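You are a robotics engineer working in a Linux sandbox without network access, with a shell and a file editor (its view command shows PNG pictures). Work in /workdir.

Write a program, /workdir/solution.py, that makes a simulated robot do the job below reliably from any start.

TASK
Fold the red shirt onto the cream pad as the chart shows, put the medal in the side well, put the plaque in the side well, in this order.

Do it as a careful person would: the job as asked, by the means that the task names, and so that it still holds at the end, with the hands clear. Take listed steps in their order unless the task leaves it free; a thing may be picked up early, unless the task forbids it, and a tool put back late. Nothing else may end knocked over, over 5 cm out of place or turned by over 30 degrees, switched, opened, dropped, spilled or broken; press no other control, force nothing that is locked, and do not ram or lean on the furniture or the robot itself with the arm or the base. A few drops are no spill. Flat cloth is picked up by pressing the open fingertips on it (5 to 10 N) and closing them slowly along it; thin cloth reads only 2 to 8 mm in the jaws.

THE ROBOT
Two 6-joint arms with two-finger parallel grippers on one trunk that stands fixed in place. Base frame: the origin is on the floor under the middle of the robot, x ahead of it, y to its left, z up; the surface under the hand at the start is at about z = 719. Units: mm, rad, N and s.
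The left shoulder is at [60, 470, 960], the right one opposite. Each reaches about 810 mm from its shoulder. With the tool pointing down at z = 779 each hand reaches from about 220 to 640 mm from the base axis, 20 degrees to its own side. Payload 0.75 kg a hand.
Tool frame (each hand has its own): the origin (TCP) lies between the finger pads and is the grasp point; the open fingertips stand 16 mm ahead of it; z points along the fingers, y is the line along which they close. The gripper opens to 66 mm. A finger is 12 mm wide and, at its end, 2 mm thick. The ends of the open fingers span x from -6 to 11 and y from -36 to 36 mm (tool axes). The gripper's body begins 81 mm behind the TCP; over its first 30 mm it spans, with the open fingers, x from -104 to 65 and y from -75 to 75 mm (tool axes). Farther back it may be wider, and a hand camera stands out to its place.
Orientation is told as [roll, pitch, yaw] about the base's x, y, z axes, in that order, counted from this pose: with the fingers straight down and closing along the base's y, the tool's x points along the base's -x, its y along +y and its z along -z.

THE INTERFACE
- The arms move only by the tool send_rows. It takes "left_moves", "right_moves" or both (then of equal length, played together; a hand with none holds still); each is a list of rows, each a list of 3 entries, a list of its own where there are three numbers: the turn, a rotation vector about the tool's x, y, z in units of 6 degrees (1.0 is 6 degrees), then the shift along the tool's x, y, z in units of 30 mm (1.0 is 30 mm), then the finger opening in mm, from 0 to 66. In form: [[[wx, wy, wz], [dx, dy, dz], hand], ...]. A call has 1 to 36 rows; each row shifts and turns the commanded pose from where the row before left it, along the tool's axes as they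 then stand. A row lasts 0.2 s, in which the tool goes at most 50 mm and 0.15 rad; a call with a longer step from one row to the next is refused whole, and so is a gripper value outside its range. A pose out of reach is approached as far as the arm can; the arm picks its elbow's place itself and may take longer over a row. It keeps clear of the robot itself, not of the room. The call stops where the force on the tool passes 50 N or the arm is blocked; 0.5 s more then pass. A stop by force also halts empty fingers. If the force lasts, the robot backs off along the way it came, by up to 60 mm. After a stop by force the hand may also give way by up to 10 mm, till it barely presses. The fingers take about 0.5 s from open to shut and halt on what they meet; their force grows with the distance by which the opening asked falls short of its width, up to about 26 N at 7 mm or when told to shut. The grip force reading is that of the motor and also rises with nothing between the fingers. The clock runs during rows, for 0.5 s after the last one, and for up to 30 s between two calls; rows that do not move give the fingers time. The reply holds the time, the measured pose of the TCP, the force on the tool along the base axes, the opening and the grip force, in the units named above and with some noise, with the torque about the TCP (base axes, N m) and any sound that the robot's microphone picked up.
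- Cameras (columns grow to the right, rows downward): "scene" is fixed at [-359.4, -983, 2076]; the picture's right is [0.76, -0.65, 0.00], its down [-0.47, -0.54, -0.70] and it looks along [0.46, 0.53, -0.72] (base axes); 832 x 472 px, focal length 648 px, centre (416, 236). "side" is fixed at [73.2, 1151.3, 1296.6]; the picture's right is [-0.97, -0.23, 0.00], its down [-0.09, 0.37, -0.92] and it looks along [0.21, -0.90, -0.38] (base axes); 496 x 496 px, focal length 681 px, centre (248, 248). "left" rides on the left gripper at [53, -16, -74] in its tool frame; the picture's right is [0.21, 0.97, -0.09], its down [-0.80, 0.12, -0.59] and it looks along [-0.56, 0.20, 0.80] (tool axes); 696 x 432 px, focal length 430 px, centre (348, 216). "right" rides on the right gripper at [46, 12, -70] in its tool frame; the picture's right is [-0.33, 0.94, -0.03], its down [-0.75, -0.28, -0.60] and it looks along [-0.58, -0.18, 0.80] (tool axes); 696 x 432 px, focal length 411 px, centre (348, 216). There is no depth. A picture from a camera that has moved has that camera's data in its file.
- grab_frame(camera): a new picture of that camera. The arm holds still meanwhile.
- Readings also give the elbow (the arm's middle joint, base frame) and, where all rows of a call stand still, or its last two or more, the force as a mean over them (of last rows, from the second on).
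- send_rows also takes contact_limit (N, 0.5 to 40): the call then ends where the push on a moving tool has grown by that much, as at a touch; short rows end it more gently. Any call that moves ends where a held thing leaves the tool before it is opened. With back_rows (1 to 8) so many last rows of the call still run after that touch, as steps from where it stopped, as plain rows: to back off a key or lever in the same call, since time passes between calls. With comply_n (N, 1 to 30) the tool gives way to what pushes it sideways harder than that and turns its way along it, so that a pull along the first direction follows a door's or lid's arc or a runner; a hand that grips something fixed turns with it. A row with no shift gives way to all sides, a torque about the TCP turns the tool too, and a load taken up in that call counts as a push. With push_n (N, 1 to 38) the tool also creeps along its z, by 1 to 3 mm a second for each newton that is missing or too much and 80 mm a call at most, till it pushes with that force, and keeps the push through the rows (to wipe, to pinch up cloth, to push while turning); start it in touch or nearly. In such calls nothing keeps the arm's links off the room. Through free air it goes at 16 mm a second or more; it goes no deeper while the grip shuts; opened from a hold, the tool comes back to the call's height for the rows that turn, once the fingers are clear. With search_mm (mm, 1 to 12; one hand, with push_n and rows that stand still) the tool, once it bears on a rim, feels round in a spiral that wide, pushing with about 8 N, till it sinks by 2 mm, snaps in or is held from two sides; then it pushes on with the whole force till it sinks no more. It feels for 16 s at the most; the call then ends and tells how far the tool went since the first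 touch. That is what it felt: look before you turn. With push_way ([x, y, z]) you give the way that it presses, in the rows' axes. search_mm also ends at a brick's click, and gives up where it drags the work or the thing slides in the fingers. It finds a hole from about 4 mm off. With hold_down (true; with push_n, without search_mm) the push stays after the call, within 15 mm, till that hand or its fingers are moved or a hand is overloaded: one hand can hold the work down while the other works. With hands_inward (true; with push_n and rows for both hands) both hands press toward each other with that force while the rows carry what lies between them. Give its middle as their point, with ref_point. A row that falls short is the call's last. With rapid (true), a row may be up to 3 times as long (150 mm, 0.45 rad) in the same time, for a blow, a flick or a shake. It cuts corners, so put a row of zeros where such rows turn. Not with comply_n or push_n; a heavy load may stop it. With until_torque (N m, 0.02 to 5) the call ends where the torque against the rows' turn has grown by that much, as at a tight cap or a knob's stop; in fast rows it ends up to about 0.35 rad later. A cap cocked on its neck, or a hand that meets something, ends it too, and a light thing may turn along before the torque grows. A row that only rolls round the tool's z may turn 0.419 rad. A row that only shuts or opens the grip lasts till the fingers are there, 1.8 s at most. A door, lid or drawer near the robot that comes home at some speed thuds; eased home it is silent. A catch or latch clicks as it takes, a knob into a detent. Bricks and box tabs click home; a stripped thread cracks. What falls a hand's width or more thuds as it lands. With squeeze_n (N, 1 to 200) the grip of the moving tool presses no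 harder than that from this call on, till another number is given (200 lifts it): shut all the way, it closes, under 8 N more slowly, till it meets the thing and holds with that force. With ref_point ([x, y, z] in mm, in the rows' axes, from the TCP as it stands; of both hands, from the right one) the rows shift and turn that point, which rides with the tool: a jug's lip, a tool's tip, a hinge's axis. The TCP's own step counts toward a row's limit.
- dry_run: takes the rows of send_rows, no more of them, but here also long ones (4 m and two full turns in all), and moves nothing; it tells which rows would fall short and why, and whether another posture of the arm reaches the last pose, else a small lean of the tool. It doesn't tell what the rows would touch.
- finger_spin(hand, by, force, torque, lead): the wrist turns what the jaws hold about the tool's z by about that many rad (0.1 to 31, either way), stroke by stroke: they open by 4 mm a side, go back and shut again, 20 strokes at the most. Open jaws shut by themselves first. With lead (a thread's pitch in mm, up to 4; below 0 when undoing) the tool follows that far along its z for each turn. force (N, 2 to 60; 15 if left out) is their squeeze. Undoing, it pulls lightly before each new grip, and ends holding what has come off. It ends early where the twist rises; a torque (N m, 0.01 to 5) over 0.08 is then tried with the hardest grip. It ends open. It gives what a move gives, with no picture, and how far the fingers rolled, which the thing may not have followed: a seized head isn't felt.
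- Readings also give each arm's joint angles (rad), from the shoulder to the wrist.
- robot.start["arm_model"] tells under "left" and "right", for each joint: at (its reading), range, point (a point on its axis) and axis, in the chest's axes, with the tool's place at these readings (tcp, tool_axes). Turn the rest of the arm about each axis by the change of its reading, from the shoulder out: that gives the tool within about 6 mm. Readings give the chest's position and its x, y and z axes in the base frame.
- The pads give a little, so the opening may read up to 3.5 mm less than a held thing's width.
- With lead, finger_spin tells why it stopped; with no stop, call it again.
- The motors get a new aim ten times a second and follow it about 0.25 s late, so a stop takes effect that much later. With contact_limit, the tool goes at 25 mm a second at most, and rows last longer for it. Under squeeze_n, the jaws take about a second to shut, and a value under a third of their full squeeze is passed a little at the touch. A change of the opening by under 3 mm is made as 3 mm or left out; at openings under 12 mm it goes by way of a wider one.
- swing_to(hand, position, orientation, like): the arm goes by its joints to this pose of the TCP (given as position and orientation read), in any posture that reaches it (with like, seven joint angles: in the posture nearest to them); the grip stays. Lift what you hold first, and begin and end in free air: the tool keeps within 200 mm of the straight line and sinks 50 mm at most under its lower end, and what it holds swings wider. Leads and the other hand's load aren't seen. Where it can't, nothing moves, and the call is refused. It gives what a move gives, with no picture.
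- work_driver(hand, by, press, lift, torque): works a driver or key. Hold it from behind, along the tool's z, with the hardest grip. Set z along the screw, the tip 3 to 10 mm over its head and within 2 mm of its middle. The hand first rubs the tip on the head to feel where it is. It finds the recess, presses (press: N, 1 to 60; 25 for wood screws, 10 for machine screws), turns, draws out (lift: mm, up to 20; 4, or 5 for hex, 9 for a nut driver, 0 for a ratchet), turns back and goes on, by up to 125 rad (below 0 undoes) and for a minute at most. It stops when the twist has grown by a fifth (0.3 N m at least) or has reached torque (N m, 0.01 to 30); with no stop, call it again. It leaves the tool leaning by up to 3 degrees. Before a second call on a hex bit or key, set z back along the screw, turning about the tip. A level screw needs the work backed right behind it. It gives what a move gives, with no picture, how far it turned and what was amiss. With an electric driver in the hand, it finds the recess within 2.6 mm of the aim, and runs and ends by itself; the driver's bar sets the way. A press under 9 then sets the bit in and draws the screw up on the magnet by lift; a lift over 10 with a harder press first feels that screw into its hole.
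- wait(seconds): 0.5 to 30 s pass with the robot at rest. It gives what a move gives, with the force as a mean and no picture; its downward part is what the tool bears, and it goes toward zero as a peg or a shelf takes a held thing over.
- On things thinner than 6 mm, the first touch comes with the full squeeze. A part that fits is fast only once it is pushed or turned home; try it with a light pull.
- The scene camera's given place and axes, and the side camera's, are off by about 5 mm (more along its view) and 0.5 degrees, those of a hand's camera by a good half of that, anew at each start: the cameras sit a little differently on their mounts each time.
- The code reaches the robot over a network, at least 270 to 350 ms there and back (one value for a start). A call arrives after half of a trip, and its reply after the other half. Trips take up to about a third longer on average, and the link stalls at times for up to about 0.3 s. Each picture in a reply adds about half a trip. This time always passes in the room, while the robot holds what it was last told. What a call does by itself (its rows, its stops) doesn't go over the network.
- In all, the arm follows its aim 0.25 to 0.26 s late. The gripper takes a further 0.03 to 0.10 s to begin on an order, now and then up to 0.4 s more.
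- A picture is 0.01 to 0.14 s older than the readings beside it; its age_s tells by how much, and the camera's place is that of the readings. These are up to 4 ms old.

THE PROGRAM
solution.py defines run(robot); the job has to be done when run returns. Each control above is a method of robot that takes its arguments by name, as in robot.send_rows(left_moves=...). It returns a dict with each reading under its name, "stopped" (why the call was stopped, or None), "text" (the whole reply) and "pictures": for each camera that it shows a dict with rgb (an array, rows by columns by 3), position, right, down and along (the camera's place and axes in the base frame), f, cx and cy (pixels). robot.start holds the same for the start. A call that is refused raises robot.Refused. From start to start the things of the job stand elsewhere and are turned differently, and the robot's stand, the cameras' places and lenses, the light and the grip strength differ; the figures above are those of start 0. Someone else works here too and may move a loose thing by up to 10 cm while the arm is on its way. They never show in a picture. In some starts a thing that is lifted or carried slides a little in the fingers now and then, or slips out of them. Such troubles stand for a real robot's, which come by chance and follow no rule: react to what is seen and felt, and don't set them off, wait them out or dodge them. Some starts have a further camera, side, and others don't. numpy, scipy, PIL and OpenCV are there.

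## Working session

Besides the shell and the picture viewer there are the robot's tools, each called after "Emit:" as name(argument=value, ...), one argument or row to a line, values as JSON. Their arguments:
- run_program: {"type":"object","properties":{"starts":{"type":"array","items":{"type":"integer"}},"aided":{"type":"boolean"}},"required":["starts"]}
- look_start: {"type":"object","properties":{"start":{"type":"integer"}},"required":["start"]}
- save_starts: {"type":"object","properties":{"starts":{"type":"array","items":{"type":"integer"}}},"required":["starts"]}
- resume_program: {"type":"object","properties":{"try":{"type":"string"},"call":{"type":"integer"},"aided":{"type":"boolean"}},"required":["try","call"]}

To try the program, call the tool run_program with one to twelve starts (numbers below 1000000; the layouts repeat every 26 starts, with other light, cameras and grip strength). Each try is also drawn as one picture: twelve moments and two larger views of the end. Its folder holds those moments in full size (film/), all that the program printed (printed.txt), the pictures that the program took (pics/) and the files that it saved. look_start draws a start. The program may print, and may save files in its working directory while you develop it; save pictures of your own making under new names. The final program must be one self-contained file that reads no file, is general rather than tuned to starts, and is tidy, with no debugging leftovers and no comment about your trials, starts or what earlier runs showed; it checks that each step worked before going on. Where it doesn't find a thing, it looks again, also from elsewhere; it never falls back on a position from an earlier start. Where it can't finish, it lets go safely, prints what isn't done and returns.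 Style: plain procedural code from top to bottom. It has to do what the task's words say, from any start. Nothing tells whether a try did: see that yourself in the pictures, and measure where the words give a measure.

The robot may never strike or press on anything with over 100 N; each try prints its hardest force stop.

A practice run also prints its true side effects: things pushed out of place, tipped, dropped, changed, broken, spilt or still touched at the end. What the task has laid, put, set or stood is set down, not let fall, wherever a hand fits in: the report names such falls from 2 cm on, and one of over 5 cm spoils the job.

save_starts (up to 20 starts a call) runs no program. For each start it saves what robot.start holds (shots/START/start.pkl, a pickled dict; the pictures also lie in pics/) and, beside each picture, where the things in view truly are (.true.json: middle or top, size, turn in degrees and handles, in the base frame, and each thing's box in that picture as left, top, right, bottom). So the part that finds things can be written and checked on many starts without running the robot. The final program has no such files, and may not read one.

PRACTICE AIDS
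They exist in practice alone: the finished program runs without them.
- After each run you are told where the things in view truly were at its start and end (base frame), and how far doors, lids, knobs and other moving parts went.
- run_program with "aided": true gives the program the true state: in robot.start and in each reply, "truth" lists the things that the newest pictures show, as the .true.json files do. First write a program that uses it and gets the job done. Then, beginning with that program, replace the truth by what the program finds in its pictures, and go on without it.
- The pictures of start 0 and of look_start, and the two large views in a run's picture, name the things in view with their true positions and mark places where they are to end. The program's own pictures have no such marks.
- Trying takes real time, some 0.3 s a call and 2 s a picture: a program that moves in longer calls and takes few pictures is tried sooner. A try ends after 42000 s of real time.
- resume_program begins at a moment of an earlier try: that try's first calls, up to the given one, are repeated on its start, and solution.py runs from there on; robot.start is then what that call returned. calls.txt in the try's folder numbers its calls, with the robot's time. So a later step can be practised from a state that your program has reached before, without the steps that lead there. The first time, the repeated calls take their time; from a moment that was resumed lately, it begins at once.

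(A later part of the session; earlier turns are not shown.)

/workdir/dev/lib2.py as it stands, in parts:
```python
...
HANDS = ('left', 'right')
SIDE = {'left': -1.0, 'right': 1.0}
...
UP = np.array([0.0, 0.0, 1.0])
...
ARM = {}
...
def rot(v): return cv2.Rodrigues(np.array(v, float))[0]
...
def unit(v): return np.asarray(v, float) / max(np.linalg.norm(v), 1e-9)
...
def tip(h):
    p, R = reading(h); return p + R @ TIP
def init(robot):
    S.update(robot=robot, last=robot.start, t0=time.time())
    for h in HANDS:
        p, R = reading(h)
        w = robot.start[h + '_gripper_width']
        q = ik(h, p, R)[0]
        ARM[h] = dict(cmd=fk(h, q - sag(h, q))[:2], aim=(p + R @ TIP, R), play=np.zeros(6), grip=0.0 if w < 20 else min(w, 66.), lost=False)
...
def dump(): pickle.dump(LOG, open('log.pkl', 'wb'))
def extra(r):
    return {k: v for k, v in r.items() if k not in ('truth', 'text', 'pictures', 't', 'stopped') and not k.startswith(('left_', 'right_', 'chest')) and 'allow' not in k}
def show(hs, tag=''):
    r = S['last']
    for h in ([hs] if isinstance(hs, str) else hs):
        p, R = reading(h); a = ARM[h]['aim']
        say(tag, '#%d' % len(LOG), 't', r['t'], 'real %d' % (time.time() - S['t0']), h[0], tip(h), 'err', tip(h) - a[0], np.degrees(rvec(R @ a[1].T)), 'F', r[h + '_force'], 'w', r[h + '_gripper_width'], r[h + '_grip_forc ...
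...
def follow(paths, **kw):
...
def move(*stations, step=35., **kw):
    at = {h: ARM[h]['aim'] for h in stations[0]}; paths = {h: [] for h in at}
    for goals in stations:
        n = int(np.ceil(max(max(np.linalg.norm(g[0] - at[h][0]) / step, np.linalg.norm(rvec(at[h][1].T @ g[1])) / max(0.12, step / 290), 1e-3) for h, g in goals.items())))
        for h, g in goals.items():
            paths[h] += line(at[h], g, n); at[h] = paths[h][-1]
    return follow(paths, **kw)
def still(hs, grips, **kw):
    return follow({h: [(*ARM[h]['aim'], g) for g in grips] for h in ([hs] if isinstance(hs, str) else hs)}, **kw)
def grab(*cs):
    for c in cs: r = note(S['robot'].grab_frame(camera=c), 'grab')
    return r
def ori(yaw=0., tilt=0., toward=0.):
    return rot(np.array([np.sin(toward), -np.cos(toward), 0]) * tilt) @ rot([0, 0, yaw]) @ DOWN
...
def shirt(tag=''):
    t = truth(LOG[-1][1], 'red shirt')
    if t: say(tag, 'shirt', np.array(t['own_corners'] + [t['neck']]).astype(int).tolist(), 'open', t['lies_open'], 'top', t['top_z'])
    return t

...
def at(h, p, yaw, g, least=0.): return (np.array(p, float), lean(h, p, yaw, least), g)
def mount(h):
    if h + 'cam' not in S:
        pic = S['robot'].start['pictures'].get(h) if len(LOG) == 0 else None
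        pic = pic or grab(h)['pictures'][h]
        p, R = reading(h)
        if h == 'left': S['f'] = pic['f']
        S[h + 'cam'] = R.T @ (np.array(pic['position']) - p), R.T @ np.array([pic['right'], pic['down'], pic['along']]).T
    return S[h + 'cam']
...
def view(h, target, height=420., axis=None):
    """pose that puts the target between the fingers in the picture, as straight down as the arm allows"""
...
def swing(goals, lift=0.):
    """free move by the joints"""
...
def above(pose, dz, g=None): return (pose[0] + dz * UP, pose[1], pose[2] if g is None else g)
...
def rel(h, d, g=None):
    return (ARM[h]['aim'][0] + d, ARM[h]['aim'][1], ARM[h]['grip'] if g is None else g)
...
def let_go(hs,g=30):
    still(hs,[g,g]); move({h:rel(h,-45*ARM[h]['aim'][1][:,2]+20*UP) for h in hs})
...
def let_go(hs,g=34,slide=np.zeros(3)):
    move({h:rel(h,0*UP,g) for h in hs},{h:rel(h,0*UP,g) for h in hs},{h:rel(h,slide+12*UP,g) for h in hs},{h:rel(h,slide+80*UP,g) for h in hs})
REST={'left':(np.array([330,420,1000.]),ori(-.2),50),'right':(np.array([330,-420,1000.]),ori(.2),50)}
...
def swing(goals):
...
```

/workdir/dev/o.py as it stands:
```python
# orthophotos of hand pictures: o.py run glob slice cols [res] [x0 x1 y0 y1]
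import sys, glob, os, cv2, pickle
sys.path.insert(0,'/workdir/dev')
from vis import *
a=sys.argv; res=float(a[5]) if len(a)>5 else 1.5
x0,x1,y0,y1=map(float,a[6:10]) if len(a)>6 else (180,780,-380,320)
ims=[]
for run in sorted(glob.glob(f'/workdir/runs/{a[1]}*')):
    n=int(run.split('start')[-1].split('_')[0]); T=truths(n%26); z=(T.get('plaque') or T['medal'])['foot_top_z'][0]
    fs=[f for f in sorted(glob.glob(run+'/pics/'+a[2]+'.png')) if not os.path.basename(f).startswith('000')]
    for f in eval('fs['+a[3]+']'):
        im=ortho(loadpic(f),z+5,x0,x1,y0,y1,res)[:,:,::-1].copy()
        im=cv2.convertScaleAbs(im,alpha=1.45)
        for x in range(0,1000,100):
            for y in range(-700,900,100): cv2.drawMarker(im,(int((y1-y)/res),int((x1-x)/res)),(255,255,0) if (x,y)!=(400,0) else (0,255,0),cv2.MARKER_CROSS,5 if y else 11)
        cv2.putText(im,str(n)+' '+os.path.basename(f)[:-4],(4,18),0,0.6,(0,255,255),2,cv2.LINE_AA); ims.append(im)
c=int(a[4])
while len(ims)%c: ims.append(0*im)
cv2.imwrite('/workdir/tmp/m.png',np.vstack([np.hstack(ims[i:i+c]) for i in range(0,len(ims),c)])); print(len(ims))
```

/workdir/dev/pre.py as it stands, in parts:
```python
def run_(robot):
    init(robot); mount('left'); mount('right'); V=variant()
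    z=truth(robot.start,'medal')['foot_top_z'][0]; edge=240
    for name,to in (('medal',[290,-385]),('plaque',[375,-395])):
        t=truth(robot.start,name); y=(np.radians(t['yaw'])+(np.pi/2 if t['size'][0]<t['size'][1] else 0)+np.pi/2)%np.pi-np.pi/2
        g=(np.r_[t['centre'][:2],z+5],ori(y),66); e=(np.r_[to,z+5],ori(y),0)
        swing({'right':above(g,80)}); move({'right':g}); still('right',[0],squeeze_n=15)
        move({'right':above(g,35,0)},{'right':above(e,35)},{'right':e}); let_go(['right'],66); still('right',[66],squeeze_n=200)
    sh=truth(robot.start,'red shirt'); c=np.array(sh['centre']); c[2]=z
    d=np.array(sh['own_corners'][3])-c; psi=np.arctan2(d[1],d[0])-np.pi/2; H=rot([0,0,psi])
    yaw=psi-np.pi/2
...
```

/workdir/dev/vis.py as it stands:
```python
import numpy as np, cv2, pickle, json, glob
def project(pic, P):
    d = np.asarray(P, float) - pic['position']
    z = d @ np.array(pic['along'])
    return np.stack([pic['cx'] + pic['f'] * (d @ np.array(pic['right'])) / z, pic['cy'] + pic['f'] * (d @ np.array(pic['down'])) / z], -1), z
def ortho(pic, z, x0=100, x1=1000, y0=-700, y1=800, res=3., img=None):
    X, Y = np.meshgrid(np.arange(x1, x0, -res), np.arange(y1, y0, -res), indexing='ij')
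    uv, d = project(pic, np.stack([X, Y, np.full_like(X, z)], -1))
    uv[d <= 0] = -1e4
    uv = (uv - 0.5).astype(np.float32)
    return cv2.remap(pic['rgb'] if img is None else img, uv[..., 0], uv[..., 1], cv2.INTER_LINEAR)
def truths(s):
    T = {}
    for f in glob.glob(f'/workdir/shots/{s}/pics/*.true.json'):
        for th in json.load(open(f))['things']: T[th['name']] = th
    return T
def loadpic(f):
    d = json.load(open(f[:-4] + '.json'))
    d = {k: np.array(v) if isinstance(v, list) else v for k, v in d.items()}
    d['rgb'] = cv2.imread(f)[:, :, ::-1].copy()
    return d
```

View /workdir/tmp/m.png

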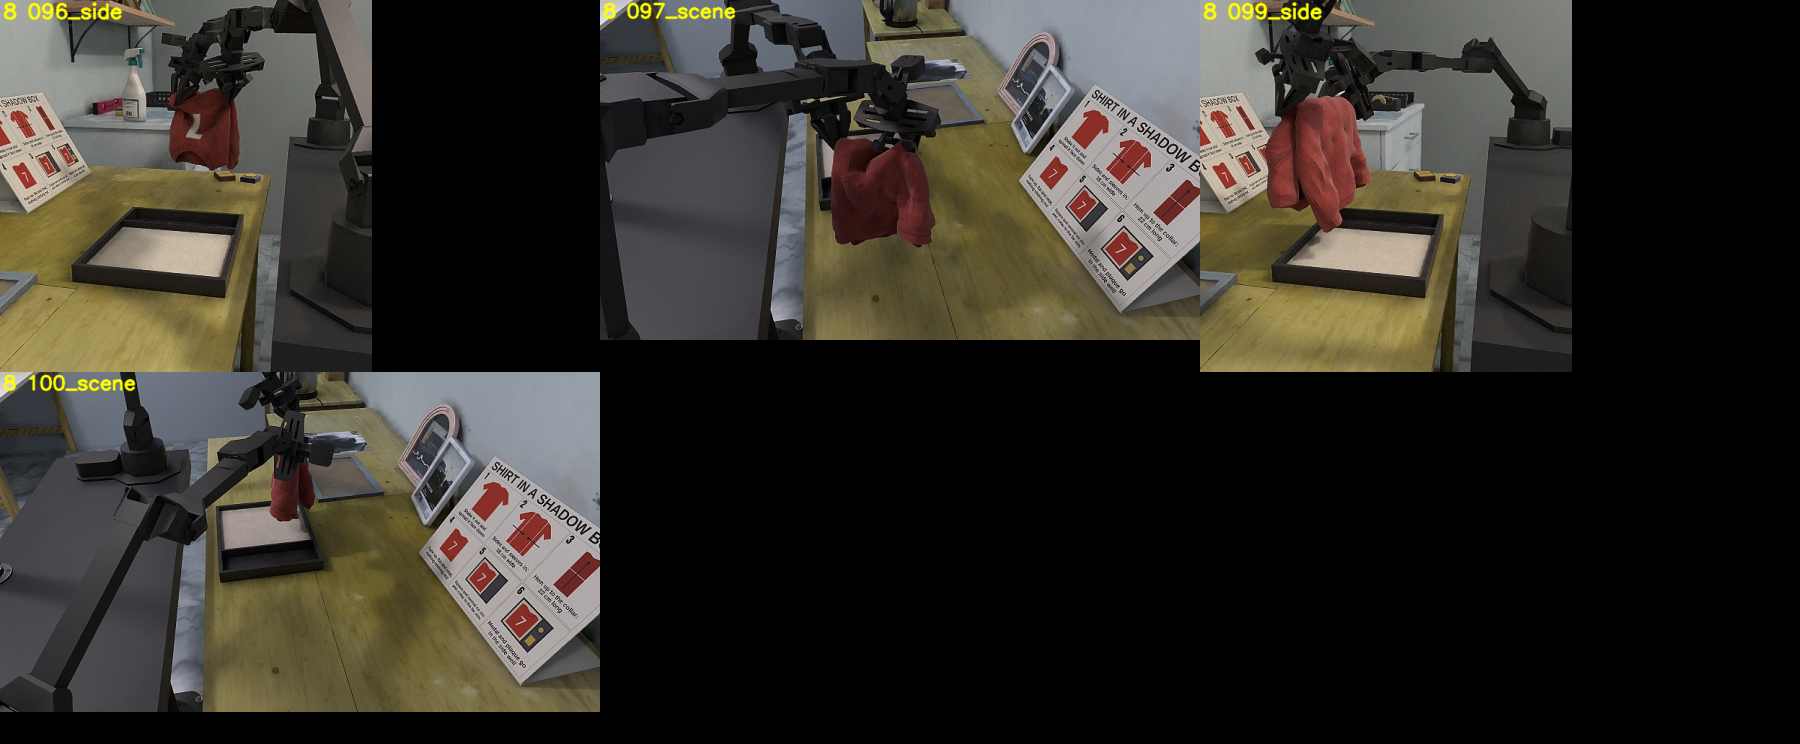

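View /workdir/runs/023_start8/film.png

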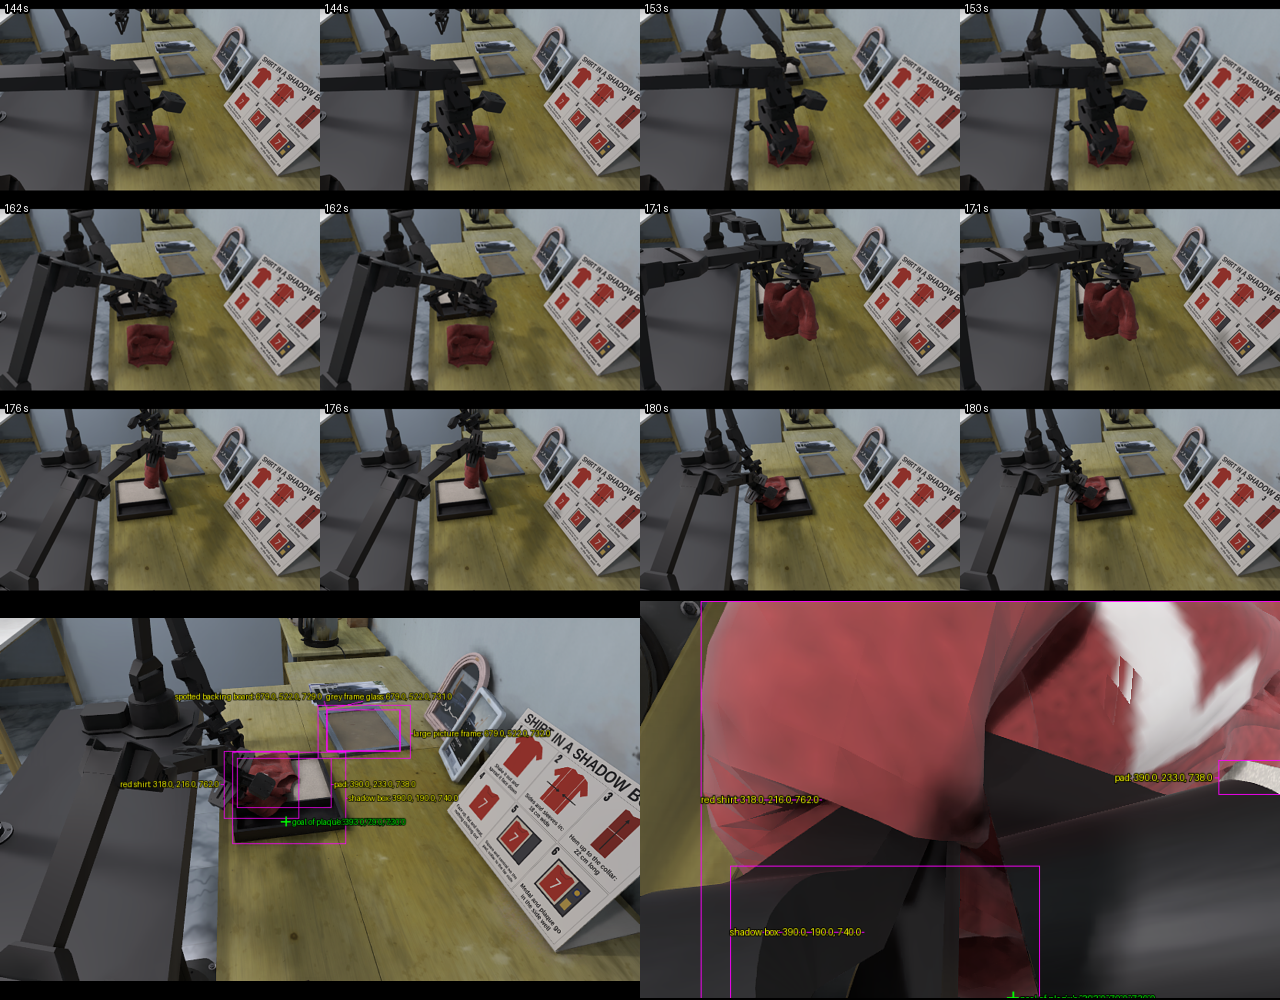

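```bash
cd /workdir && cat > dev/z.py <<'E'
# z.py run glob slice cols [size]: crops round the shirt, enlarged
import sys, glob, os, cv2, numpy as np
a=sys.argv; S=int(a[5]) if len(a)>5 else 450; ims=[]
for run in sorted(glob.glob(f'/workdir/runs/{a[1]}*')):
    fs=[f for f in sorted(glob.glob(run+'/'+a[2]+'.png')) if not os.path.basename(f).startswith('000')]
    for f in eval('fs['+a[3]+']'):
        im=cv2.imread(f); b,g,r=im.astype(float).transpose(2,0,1)+5
        m=cv2.morphologyEx(((r>1.6*g)&(r>1.5*b)&(g<1.45*b)).astype(np.uint8),cv2.MORPH_OPEN,np.ones((3,3)))
        n,l,st,_=cv2.connectedComponentsWithStats(cv2.dilate(m,np.ones((5,5))))
        if n<2: continue
        x,y,w,h,_=st[1+st[1:,4].argmax()]; s=max(w,h)*1.35+30
        k=S/s; M=np.array([[k,0,S/2-k*(x+w/2)],[0,k,S/2-k*(y+h/2)]])
        c=cv2.warpAffine(im,M,(S,S),flags=cv2.INTER_CUBIC); c=(255*(c/255.)**0.7).astype(np.uint8)
        cv2.putText(c,run.split('start')[-1]+' '+os.path.basename(f)[:-4],(4,18),0,0.6,(0,255,255),2,cv2.LINE_AA); ims.append(c)
c=int(a[4])
while len(ims)%c: ims.append(0*ims[0])
cv2.imwrite('/workdir/tmp/m.png',np.vstack([np.hstack(ims[i:i+c]) for i in range(0,len(ims),c)])); print(len(ims))
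E
tail -3 runs/023_start8/calls.txt
cat > dev/f3.py <<'E'
def run_(robot):
    init(robot); mount('left'); mount('right'); z=724
    pad=np.array([387,231,742.]); grab('side','scene')
    let_go(HANDS,40); swing({'left':view('left',pad,450),'right':REST['right']}); grab('left','side','scene'); shirt()
    dump()
E
cat dev/lib2.py dev/f3.py > solution.py
```

```text
73 175.8 s grab_frame
74 176.3 s grab_frame
75 179.9 s send_rows
```

Emit:
resume_program(
  try="023_start8",
  call=75,
  aided=true,
)

```text
start 8: the program ran to its end; ended at 190 s after 9 calls; force stops 0; side effects: shadow box was pushed out of place; shadow pad was pushed out of place; picture: runs/024_start8/film.png
truly, at the start (base frame, mm): red shirt middle [399.0, -20.0, 746.0], its own corners (two of the hem, then the upper outer ends) [[344.0, -24.0, 727.0], [405.0, -16.0, 726.0], [408.0, -90.0, 726.0], [400.0, 103.0, 726.0]], the middle of its top edge [455.0, -4.0, 726.0], 22% lying open; medal middle [324.0, -254.0, 735.0], turned -107.0 degrees; side well top [395.0, 351.0, 730.0], turned -89.0 degrees; plaque middle [437.0, -257.0, 733.0], turned -157.0 degrees; shadow box middle [392.0, 461.0, 740.0], turned -89.0 degrees
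truly, at the end (base frame, mm): red shirt middle [313.0, 209.0, 763.0], its own corners (two of the hem, then the upper outer ends) [[421.0, 268.0, 744.0], [388.0, 112.0, 761.0], [346.0, 185.0, 754.0], [382.0, 267.0, 748.0]], the middle of its top edge [408.0, 180.0, 746.0], 28% lying open; medal middle [287.0, -383.0, 735.0], turned -106.0 degrees; plaque middle [371.0, -395.0, 733.0], turned -155.0 degrees; pad middle [387.0, 228.0, 738.0]; shadow box middle [388.0, 187.0, 740.0], turned -89.0 degrees
```

```bash
cd /workdir; cat runs/024_start8/out.txt; python3 dev/z.py '02[34]_start8' 'pics/*' '2:' 4 450
```

```text
 shirt [[421, 268, 744], [388, 112, 761], [346, 185, 754], [382, 267, 748], [408, 180, 746]] open 0.28 top 818.0
12
```

View /workdir/tmp/m.png

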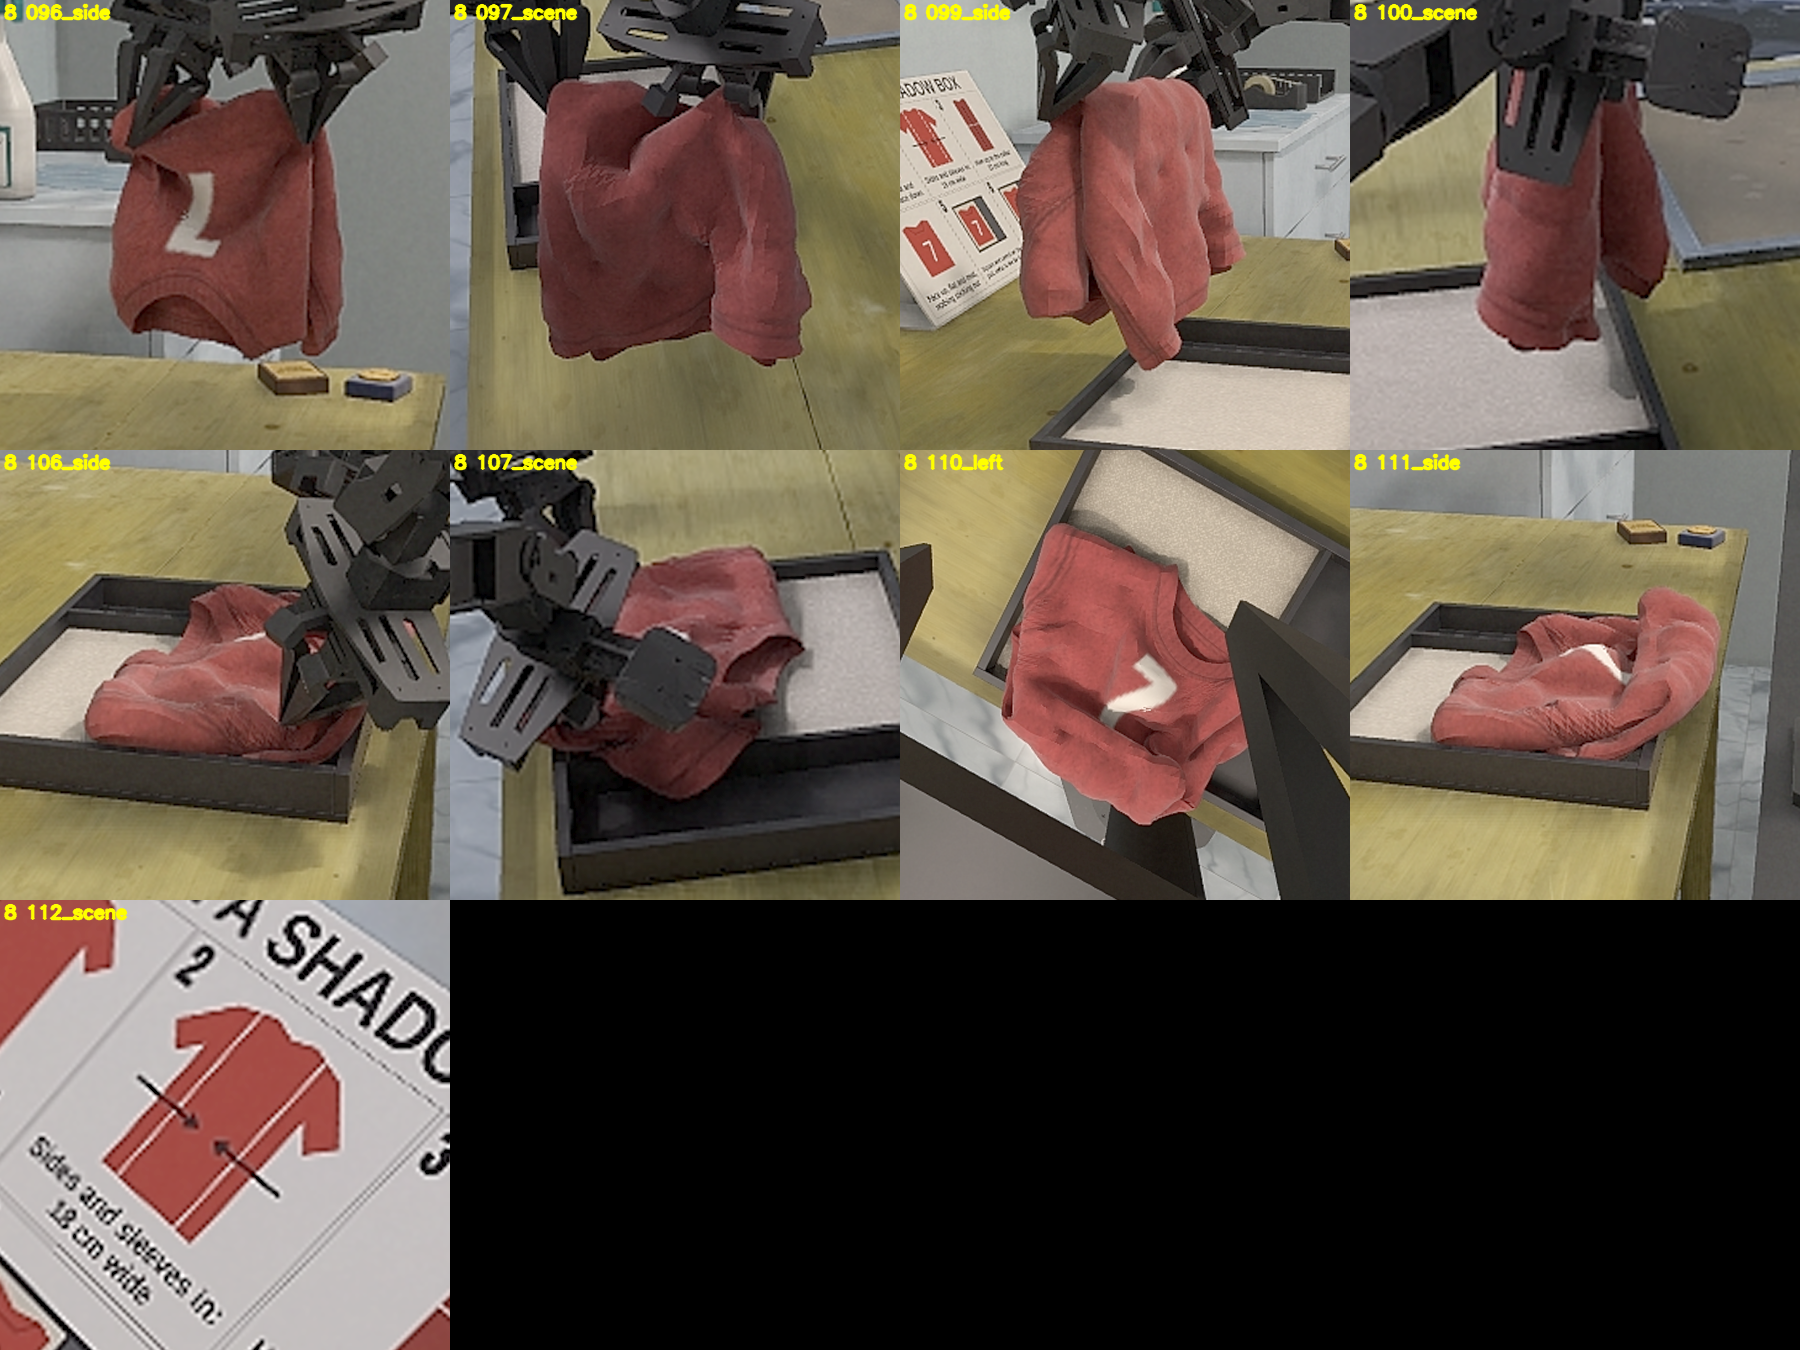

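```bash
cd /workdir && which gcc cc g++ clang tcc; python3 -c "import numba" ; cat > dev/lay.py <<'E'
import sys; sys.path.insert(0,'/workdir/dev')
from vis import *
np.set_printoptions(precision=0,suppress=True)
ims=[]
for s in range(26):
    T=truths(s); b=T.get('shadow box'); sh=T['red shirt']
    a=np.radians(b['yaw']+90); F=np.array([[np.cos(a),-np.sin(a)],[np.sin(a),np.cos(a)]])
    f=lambda n:(F.T@T[n]['centre'][:2]) if n in T else None
    print(s,'turn %4d'%np.degrees(a),'z',b['foot_top_z'][0],'box',f('shadow box'),'heap',f('red shirt'),'medal',f('medal'),'plaque',f('plaque'),'chart',f('folding chart'),'frame',f('large picture frame'),b['size'])
    st=pickle.load(open(f'/workdir/shots/{s}/start.pkl','rb'))
    im=ortho(st['pictures']['scene'],b['foot_top_z'][0],100,1000,-800,850,4.6)[:,:,::-1].copy(); im=(255*(im/255.)**.7).astype(np.uint8)
    for y in(470,-470): cv2.circle(im,(int((850-y)/4.6),int(940/4.6)),int(710/4.6),(255,255,0),1)
    cv2.putText(im,str(s),(4,18),0,0.6,(0,255,255),2); ims.append(im)
while len(ims)%5: ims.append(0*im)
cv2.imwrite('/workdir/tmp/m.png',np.vstack([np.hstack(ims[i:i+5]) for i in range(0,len(ims),5)]))
E
python3 dev/lay.py
```

```text
0 turn   -4 z 719.0 box [405. 428.] heap [344. -73.] medal [ 284. -329.] plaque [ 440. -275.] chart [ 862. -188.] frame None [319.0, 260.0, 32.0]which: no gcc in (/usr/local/sbin:/usr/local/bin:/usr/sbin:/usr/bin:/sbin:/bin)
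which: no cc in (/usr/local/sbin:/usr/local/bin:/usr/sbin:/usr/bin:/sbin:/bin)
which: no g++ in (/usr/local/sbin:/usr/local/bin:/usr/sbin:/usr/bin:/sbin:/bin)
which: no clang in (/usr/local/sbin:/usr/local/bin:/usr/sbin:/usr/bin:/sbin:/bin)
which: no tcc in (/usr/local/sbin:/usr/local/bin:/usr/sbin:/usr/bin:/sbin:/bin)
Traceback (most recent call last):
  File "<string>", line 1, in <module>
    import numba
ModuleNotFoundError: No module named 'numba'
Traceback (most recent call last):
  File "/workdir/dev/lay.py", line 7, in <module>
    a=np.radians(b['yaw']+90); F=np.array([[np.cos(a),-np.sin(a)],[np.sin(a),np.cos(a)]])
                 ~^^^^^^^
TypeError: 'NoneType' object is not subscriptable
```

View /workdir/tmp/m.png

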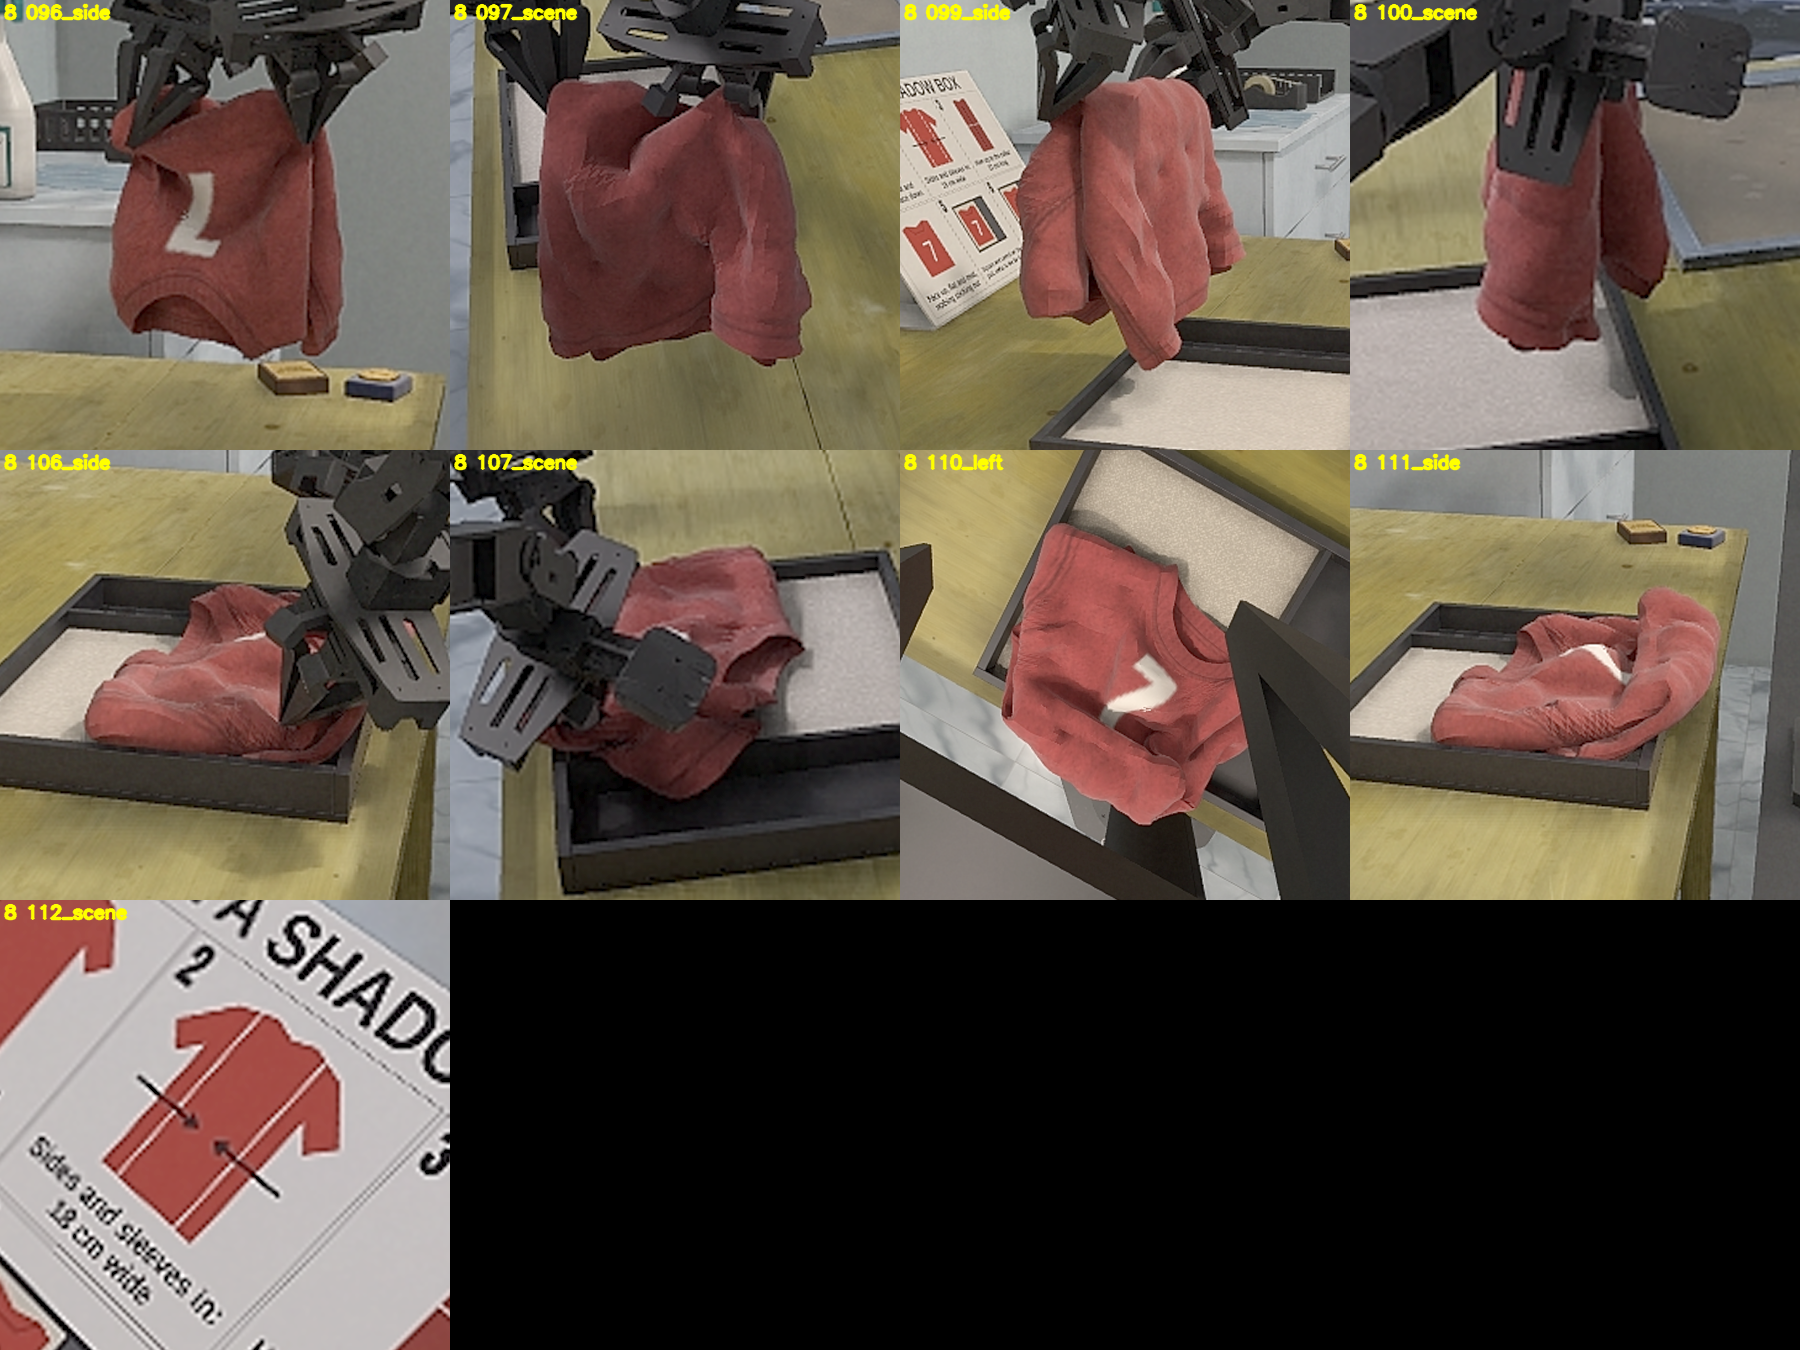

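```bash
cd /workdir && cat > dev/lay.py <<'E'
import sys; sys.path.insert(0,'/workdir/dev')
from vis import *
np.set_printoptions(precision=0,suppress=True)
ims=[]
for s in range(26):
    T=truths(s); z=(T.get('plaque') or T['medal'])['foot_top_z'][0]
    f=lambda n:(np.array((T[n].get('centre') or T[n].get('top'))[:2]+[T[n].get('yaw',0)]).astype(int).tolist()) if n in T else None
    print(s,'z',z,'box',f('shadow box'),'well',f('side well'),'heap',f('red shirt')[:2],'medal',f('medal'),'plaque',f('plaque'),'chart',f('folding chart'))
    st=pickle.load(open(f'/workdir/shots/{s}/start.pkl','rb'))
    im=ortho(st['pictures']['scene'],z,100,1000,-800,850,4.6)[:,:,::-1].copy(); im=(255*(im/255.)**.7).astype(np.uint8)
    for y in(470,-470): cv2.circle(im,(int((850-y)/4.6),int(940/4.6)),int(710/4.6),(255,255,0),1)
    cv2.putText(im,str(s),(4,18),0,0.6,(0,255,255),2); ims.append(im)
while len(ims)%5: ims.append(0*im)
cv2.imwrite('/workdir/tmp/m.png',np.vstack([np.hstack(ims[i:i+5]) for i in range(0,len(ims),5)]))
E
python3 dev/lay.py
```

```text
0 z 719.0 box [434, 399, -94] well [426, 289, -94] heap [338, -97] medal [260, -348, -116] plaque [420, -305, 114] chart [847, -248, -98]
1 z 720.0 box None well [427, 333, -92] heap [354, -26] medal [426, -229, -90] plaque [267, -283, 63] chart None
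2 z 726.0 box [506, 402, -101] well [485, 293, -101] heap [407, -23] medal [433, -235, -121] plaque [283, -255, 167] chart None
3 z 727.0 box [389, 278, -92] well [385, 168, -92] heap [361, -196] medal [348, -421, -106] plaque [464, -389, -51] chart None
4 z 721.0 box None well [343, 331, -86] heap [380, 11] medal [336, -367, -87] plaque [427, -358, -157] chart None
5 z 713.0 box None well [491, 334, -103] heap [400, 58] medal [268, -232, -74] plaque [396, -284, -86] chart None
6 z 726.0 box [339, 520, -85] well [348, 410, -85] heap [445, 117] medal [609, -136, -73] plaque [501, -168, 25] chart None
7 z 716.0 box [411, 568, -99] well [393, 459, -99] heap [350, 160] medal [244, -200, -119] plaque [400, -154, 161] chart None
8 z 725.0 box [392, 461, -89] well [395, 351, -89] heap [399, -20] medal [324, -254, -107] plaque [437, -257, -157] chart None
9 z 711.0 box [443, 366, -86] well [452, 256, -86] heap [448, 23] medal [394, -269, -99] plaque [561, -321, 158] chart None
10 z 712.0 box [374, 514, -70] well [412, 411, -70] heap [467, 54] medal [409, -233, -64] plaque [588, -181, 99] chart None
11 z 721.0 box None well [435, 284, -97] heap [326, -104] medal [304, -270, -99] plaque [424, -330, 145] chart None
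12 z 728.0 box [495, 450, -100] well [476, 341, -100] heap [414, 35] medal [425, -251, -93] plaque [254, -218, -84] chart None
13 z 722.0 box None well [365, 305, -81] heap [410, -79] medal [380, -294, -61] plaque [498, -309, 19] chart None
14 z 720.0 box [337, 382, -87] well [342, 272, -87] heap [363, -75] medal [281, -328, -106] plaque [407, -362, -106] chart None
15 z 710.0 box [384, 377, -99] well [366, 268, -99] heap [347, -97] medal [306, -320, -64] plaque [422, -371, 28] chart None
16 z 727.0 box None well [475, 309, -95] heap [462, 2] medal [363, -279, -119] plaque [519, -271, -77] chart None
17 z 725.0 box None well [402, 383, -73] heap [491, 34] medal [444, -271, -47] plaque [649, -212, 84] chart None
18 z 720.0 box [422, 410, -82] well [437, 300, -82] heap [459, 51] medal [453, -220, -133] plaque [556, -277, 9] chart None
19 z 722.0 box [353, 363, -79] well [375, 255, -79] heap [385, -39] medal [324, -362, -65] plaque [514, -314, 79] chart None
20 z 713.0 box None well [519, 235, -101] heap [392, -164] medal [351, -366, -94] plaque [482, -394, 78] chart None
21 z 724.0 box None well [423, 246, -100] heap [364, -192] medal [275, -448, -125] plaque [399, -482, -171] chart None
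22 z 725.0 box [442, 284, -95] well [433, 174, -95] heap [394, -115] medal [222, -353, -83] plaque [333, -424, 118] chart None
23 z 719.0 box [370, 356, -77] well [394, 248, -77] heap [425, -92] medal [405, -309, -74] plaque [514, -296, -66] chart None
24 z 713.0 box None well [562, 307, -93] heap [517, 45] medal [389, -242, -114] plaque [538, -277, -96] chart None
25 z 720.0 box None well [437, 274, -108] heap [360, -56] medal [331, -306, -104] plaque [408, -311, 161] chart None
```

View /workdir/tmp/m.png

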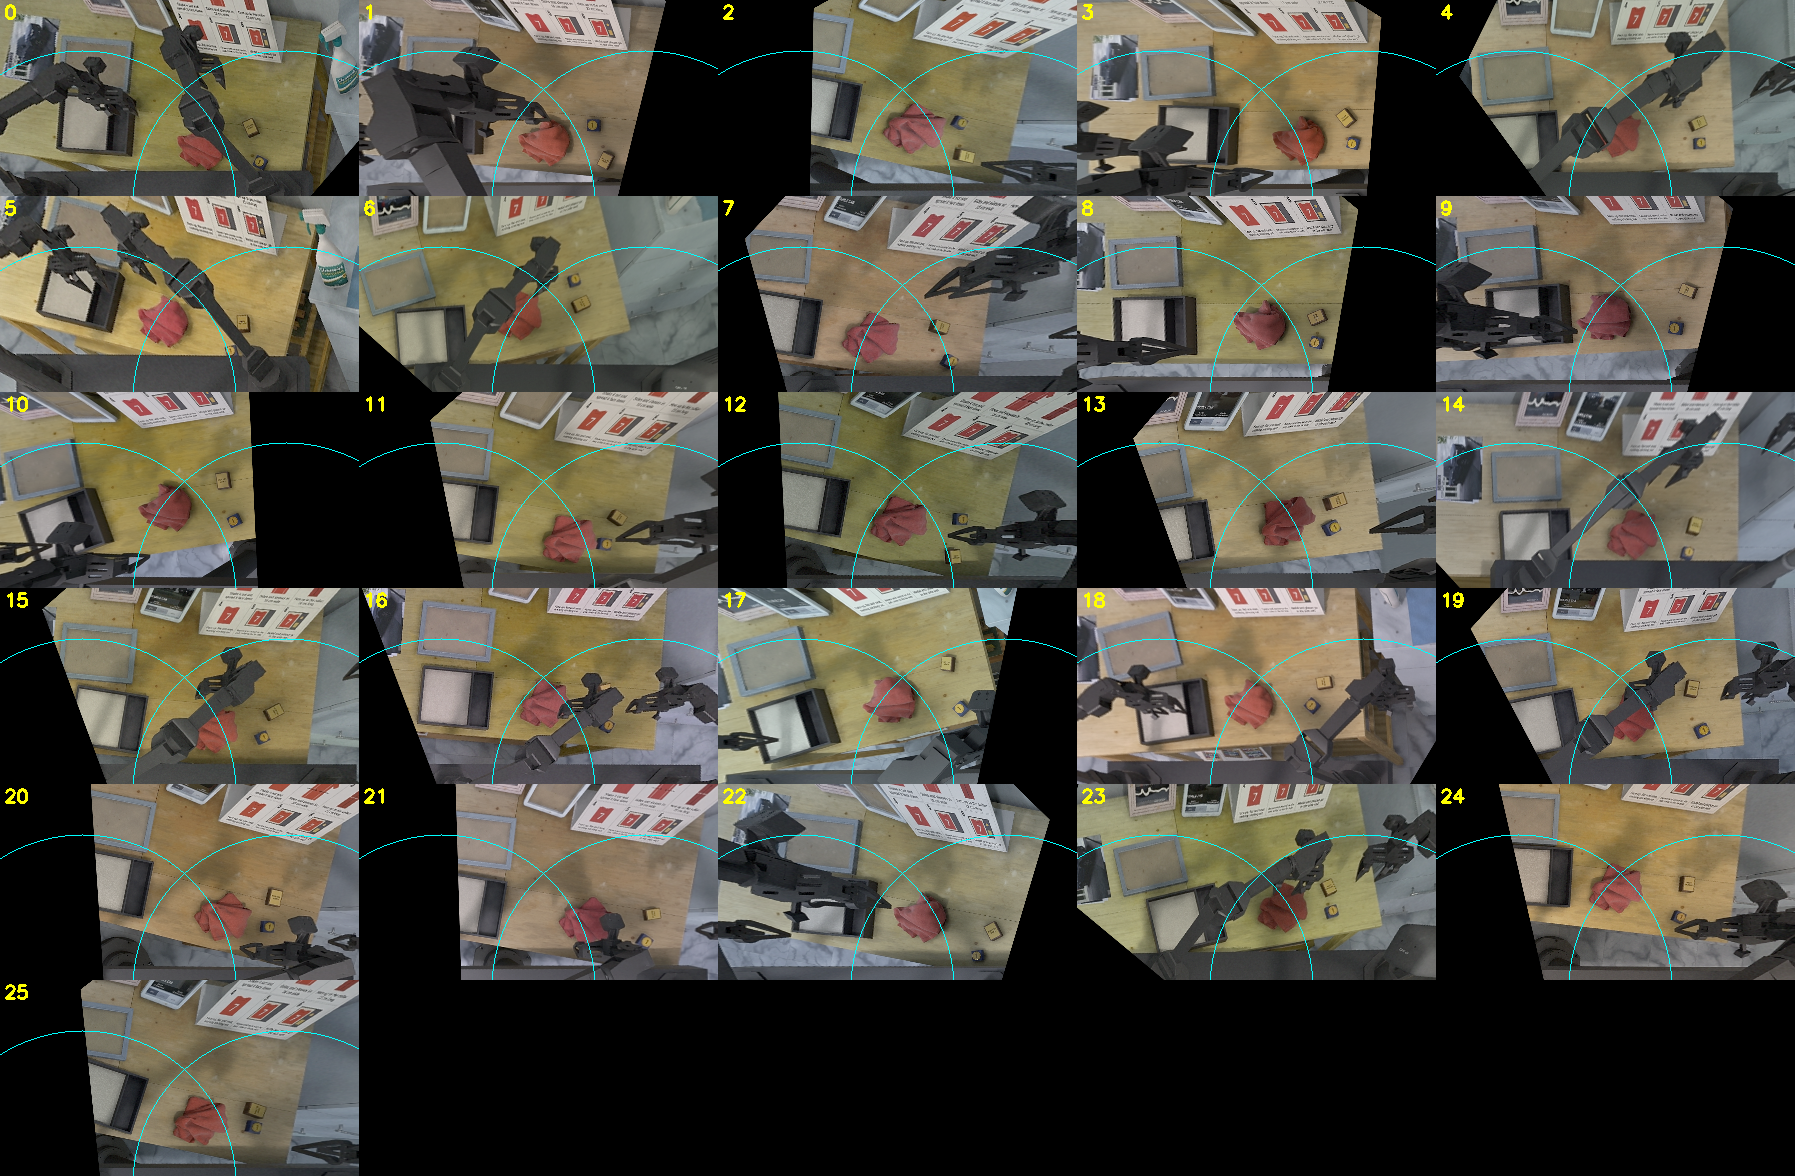

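```bash
cd /workdir && cat > dev/f4.py <<'E'
def run_(robot):
    init(robot); mount('right'); z=724
    c=np.array([388,-125,z+0.]); e=np.array([388,-60,z+0.])
    g=at('right',c,np.pi/2,66)
    swing({'right':above(g,110)}); move({'right':above(g,30)},{'right':above(g,12)}); show('right','12')
    move({'right':above(g,6)}); show('right','6')
    move({'right':at('right',e+6*UP,0,66)},step=20); show('right','turned'); shirt()
    move({'right':rel('right',90*UP)})
    swing({'right':view('right',e,420)}); grab('right','side'); shirt()
    dump()
E
cat dev/lib2.py dev/f4.py > solution.py
```

```text
(no output)
```

Emit:
resume_program(
  try="020_start8",
  call=58,
  aided=true,
)

```text
start 8: the program ran to its end; ended at 161 s after 9 calls; force stops 0; side effects: none; picture: runs/025_start8/film.png
truly, at the start (base frame, mm): red shirt middle [399.0, -20.0, 746.0], its own corners (two of the hem, then the upper outer ends) [[344.0, -24.0, 727.0], [405.0, -16.0, 726.0], [408.0, -90.0, 726.0], [400.0, 103.0, 726.0]], the middle of its top edge [455.0, -4.0, 726.0], 22% lying open; medal middle [324.0, -254.0, 735.0], turned -107.0 degrees; side well top [395.0, 351.0, 730.0], turned -89.0 degrees; plaque middle [437.0, -257.0, 733.0], turned -157.0 degrees; shadow box middle [392.0, 461.0, 740.0], turned -89.0 degrees
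truly, at the end (base frame, mm): red shirt middle [385.0, -59.0, 741.0], its own corners (two of the hem, then the upper outer ends) [[357.0, -15.0, 766.0], [356.0, -115.0, 775.0], [345.0, -59.0, 747.0], [388.0, -53.0, 739.0]], the middle of its top edge [288.0, -64.0, 726.0], 22% lying open; medal middle [287.0, -383.0, 735.0], turned -106.0 degrees; side well top [395.0, 351.0, 730.0], turned -89.0 degrees; plaque middle [371.0, -395.0, 733.0], turned -155.0 degrees; shadow box middle [392.0, 461.0, 740.0], turned -89.0 degrees; pad middle [391.0, 504.0, 738.0]
```

```bash
cd /workdir; cat runs/025_start8/out.txt; tail -3 runs/025_start8/calls.txt;  python3 dev/o.py 025_start8 '*right' ':' 2 0.9 220 620 -300 130
```

```text
12 #3 t 151.7 real 7 r [ 390.1 -125.5  736.1] err [ 2.1 -0.5  0.1] [-0.5 -0.   0.3] F [0.2, 1.1, 4.7] w 65.9 0.0 
6 #4 t 152.8 real 19 r [ 390.3 -125.5  734.4] err [ 2.3 -0.5  4.4] [-0.4 -0.1  0.3] F [-1.4, -3.3, 12.0] w 65.9 0.1 
turned #5 t 156.7 real 66 r [395.8 -58.3 736.5] err [7.8 1.7 6.5] [ 0.1 -0.5  0.1] F [0.1, -1.8, 6.9] w 65.7 0.1 
 shirt [[361, -16, 762], [358, -115, 775], [348, -58, 747], [389, -53, 734], [288, -64, 726]] open 0.22 top 779.0
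 shirt [[357, -15, 766], [356, -115, 775], [345, -59, 747], [388, -53, 739], [288, -64, 726]] open 0.22 top 780.0
65 160.1 s send_rows
66 160.5 s grab_frame
67 161.0 s grab_frame
2
```

View /workdir/tmp/m.png

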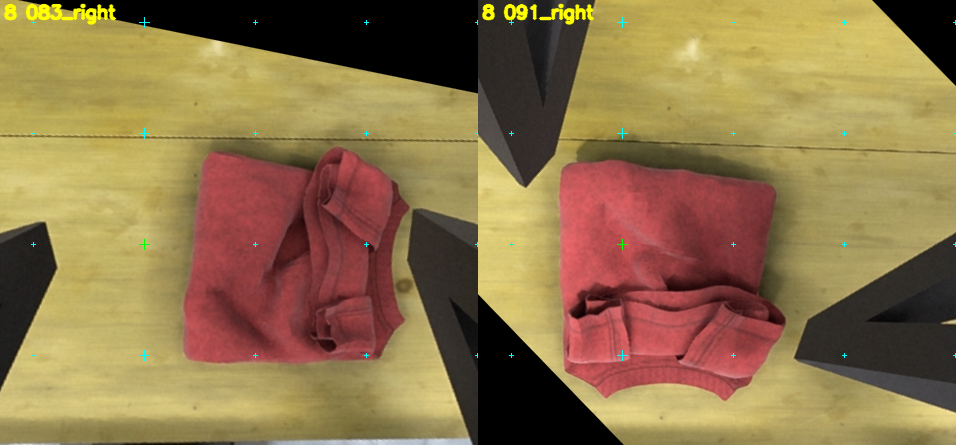

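```bash
cd /workdir && cat >> dev/lib2.py <<'E'
def scoop_ori(toward,tilt,roll): return ori(toward,tilt,toward)@rot([0,0,roll])
def scoop(goals,slide=12,opening=66,press=4):
    """goals: hand -> (point on the table where the lower fingertip lands, orientation)"""
    def pose(h,s,dz,w):
        p,R=goals[h]; inward=unit(R[:,2]*[1,1,0]); y=R[:,1]*np.sign(R[2,1])
        return (p+inward*s+y*[1,1,0]*(opening/2+2)+UP*(dz+y[2]*(w/2+2)),R,w)
    swing({h:pose(h,0,90,opening) for h in goals})
    move(*[{h:pose(h,0,dz,opening) for h in goals} for dz in (25,5,-3)]); show(list(goals),'touch')
    dz={h:tip(h)[2]-ARM[h]['aim'][0][2]-3-press for h in goals}
    follow({h:[pose(h,slide*t,dz[h],opening) for t in(.5,1)]+[pose(h,slide,dz[h],w) for w in list(np.linspace(opening,0,7)[1:])+[0]] for h in goals}); show(list(goals),'scoop')
E
cat > dev/f5.py <<'E'
def run_(robot):
    init(robot); mount('left'); mount('right'); z=724
    tw={'left':-1.35,'right':1.35}; T=.75
    scoop({'left':(np.array([448,32,z]),scoop_ori(tw['left'],T,-np.pi/2)),'right':(np.array([432,-162,z]),scoop_ori(tw['right'],T,np.pi/2))})
    grab('side','scene','left','right')
    def both(x,dz,a,w=135): return {h:(np.array([x,-65-SIDE[h]*w/2,z+dz]),scoop_ori(tw[h],T+.25*np.sin(a),SIDE[h]*(np.pi/2-a)),0) for h in HANDS}
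    move(both(430,110,.9),both(470,240,np.pi/2)); show(HANDS); shirt(); grab('side','scene')
    move(both(520,230,np.pi/2),both(510,170,1.7),both(400,60,2.6),both(350,18,np.pi)); show(HANDS); shirt(); grab('side','scene')
    still(HANDS,[30]); move({h:rel(h,-70*ARM[h]['aim'][1][:,2]) for h in HANDS},{h:rel(h,-70*ARM[h]['aim'][1][:,2]+60*UP) for h in HANDS})
    swing({'right':view('right',[420,-65,z],420),'left':REST['left']}); grab('right','side'); shirt()
    dump()
E
cat dev/lib2.py dev/f5.py > solution.py
```

```text
(no output)
```

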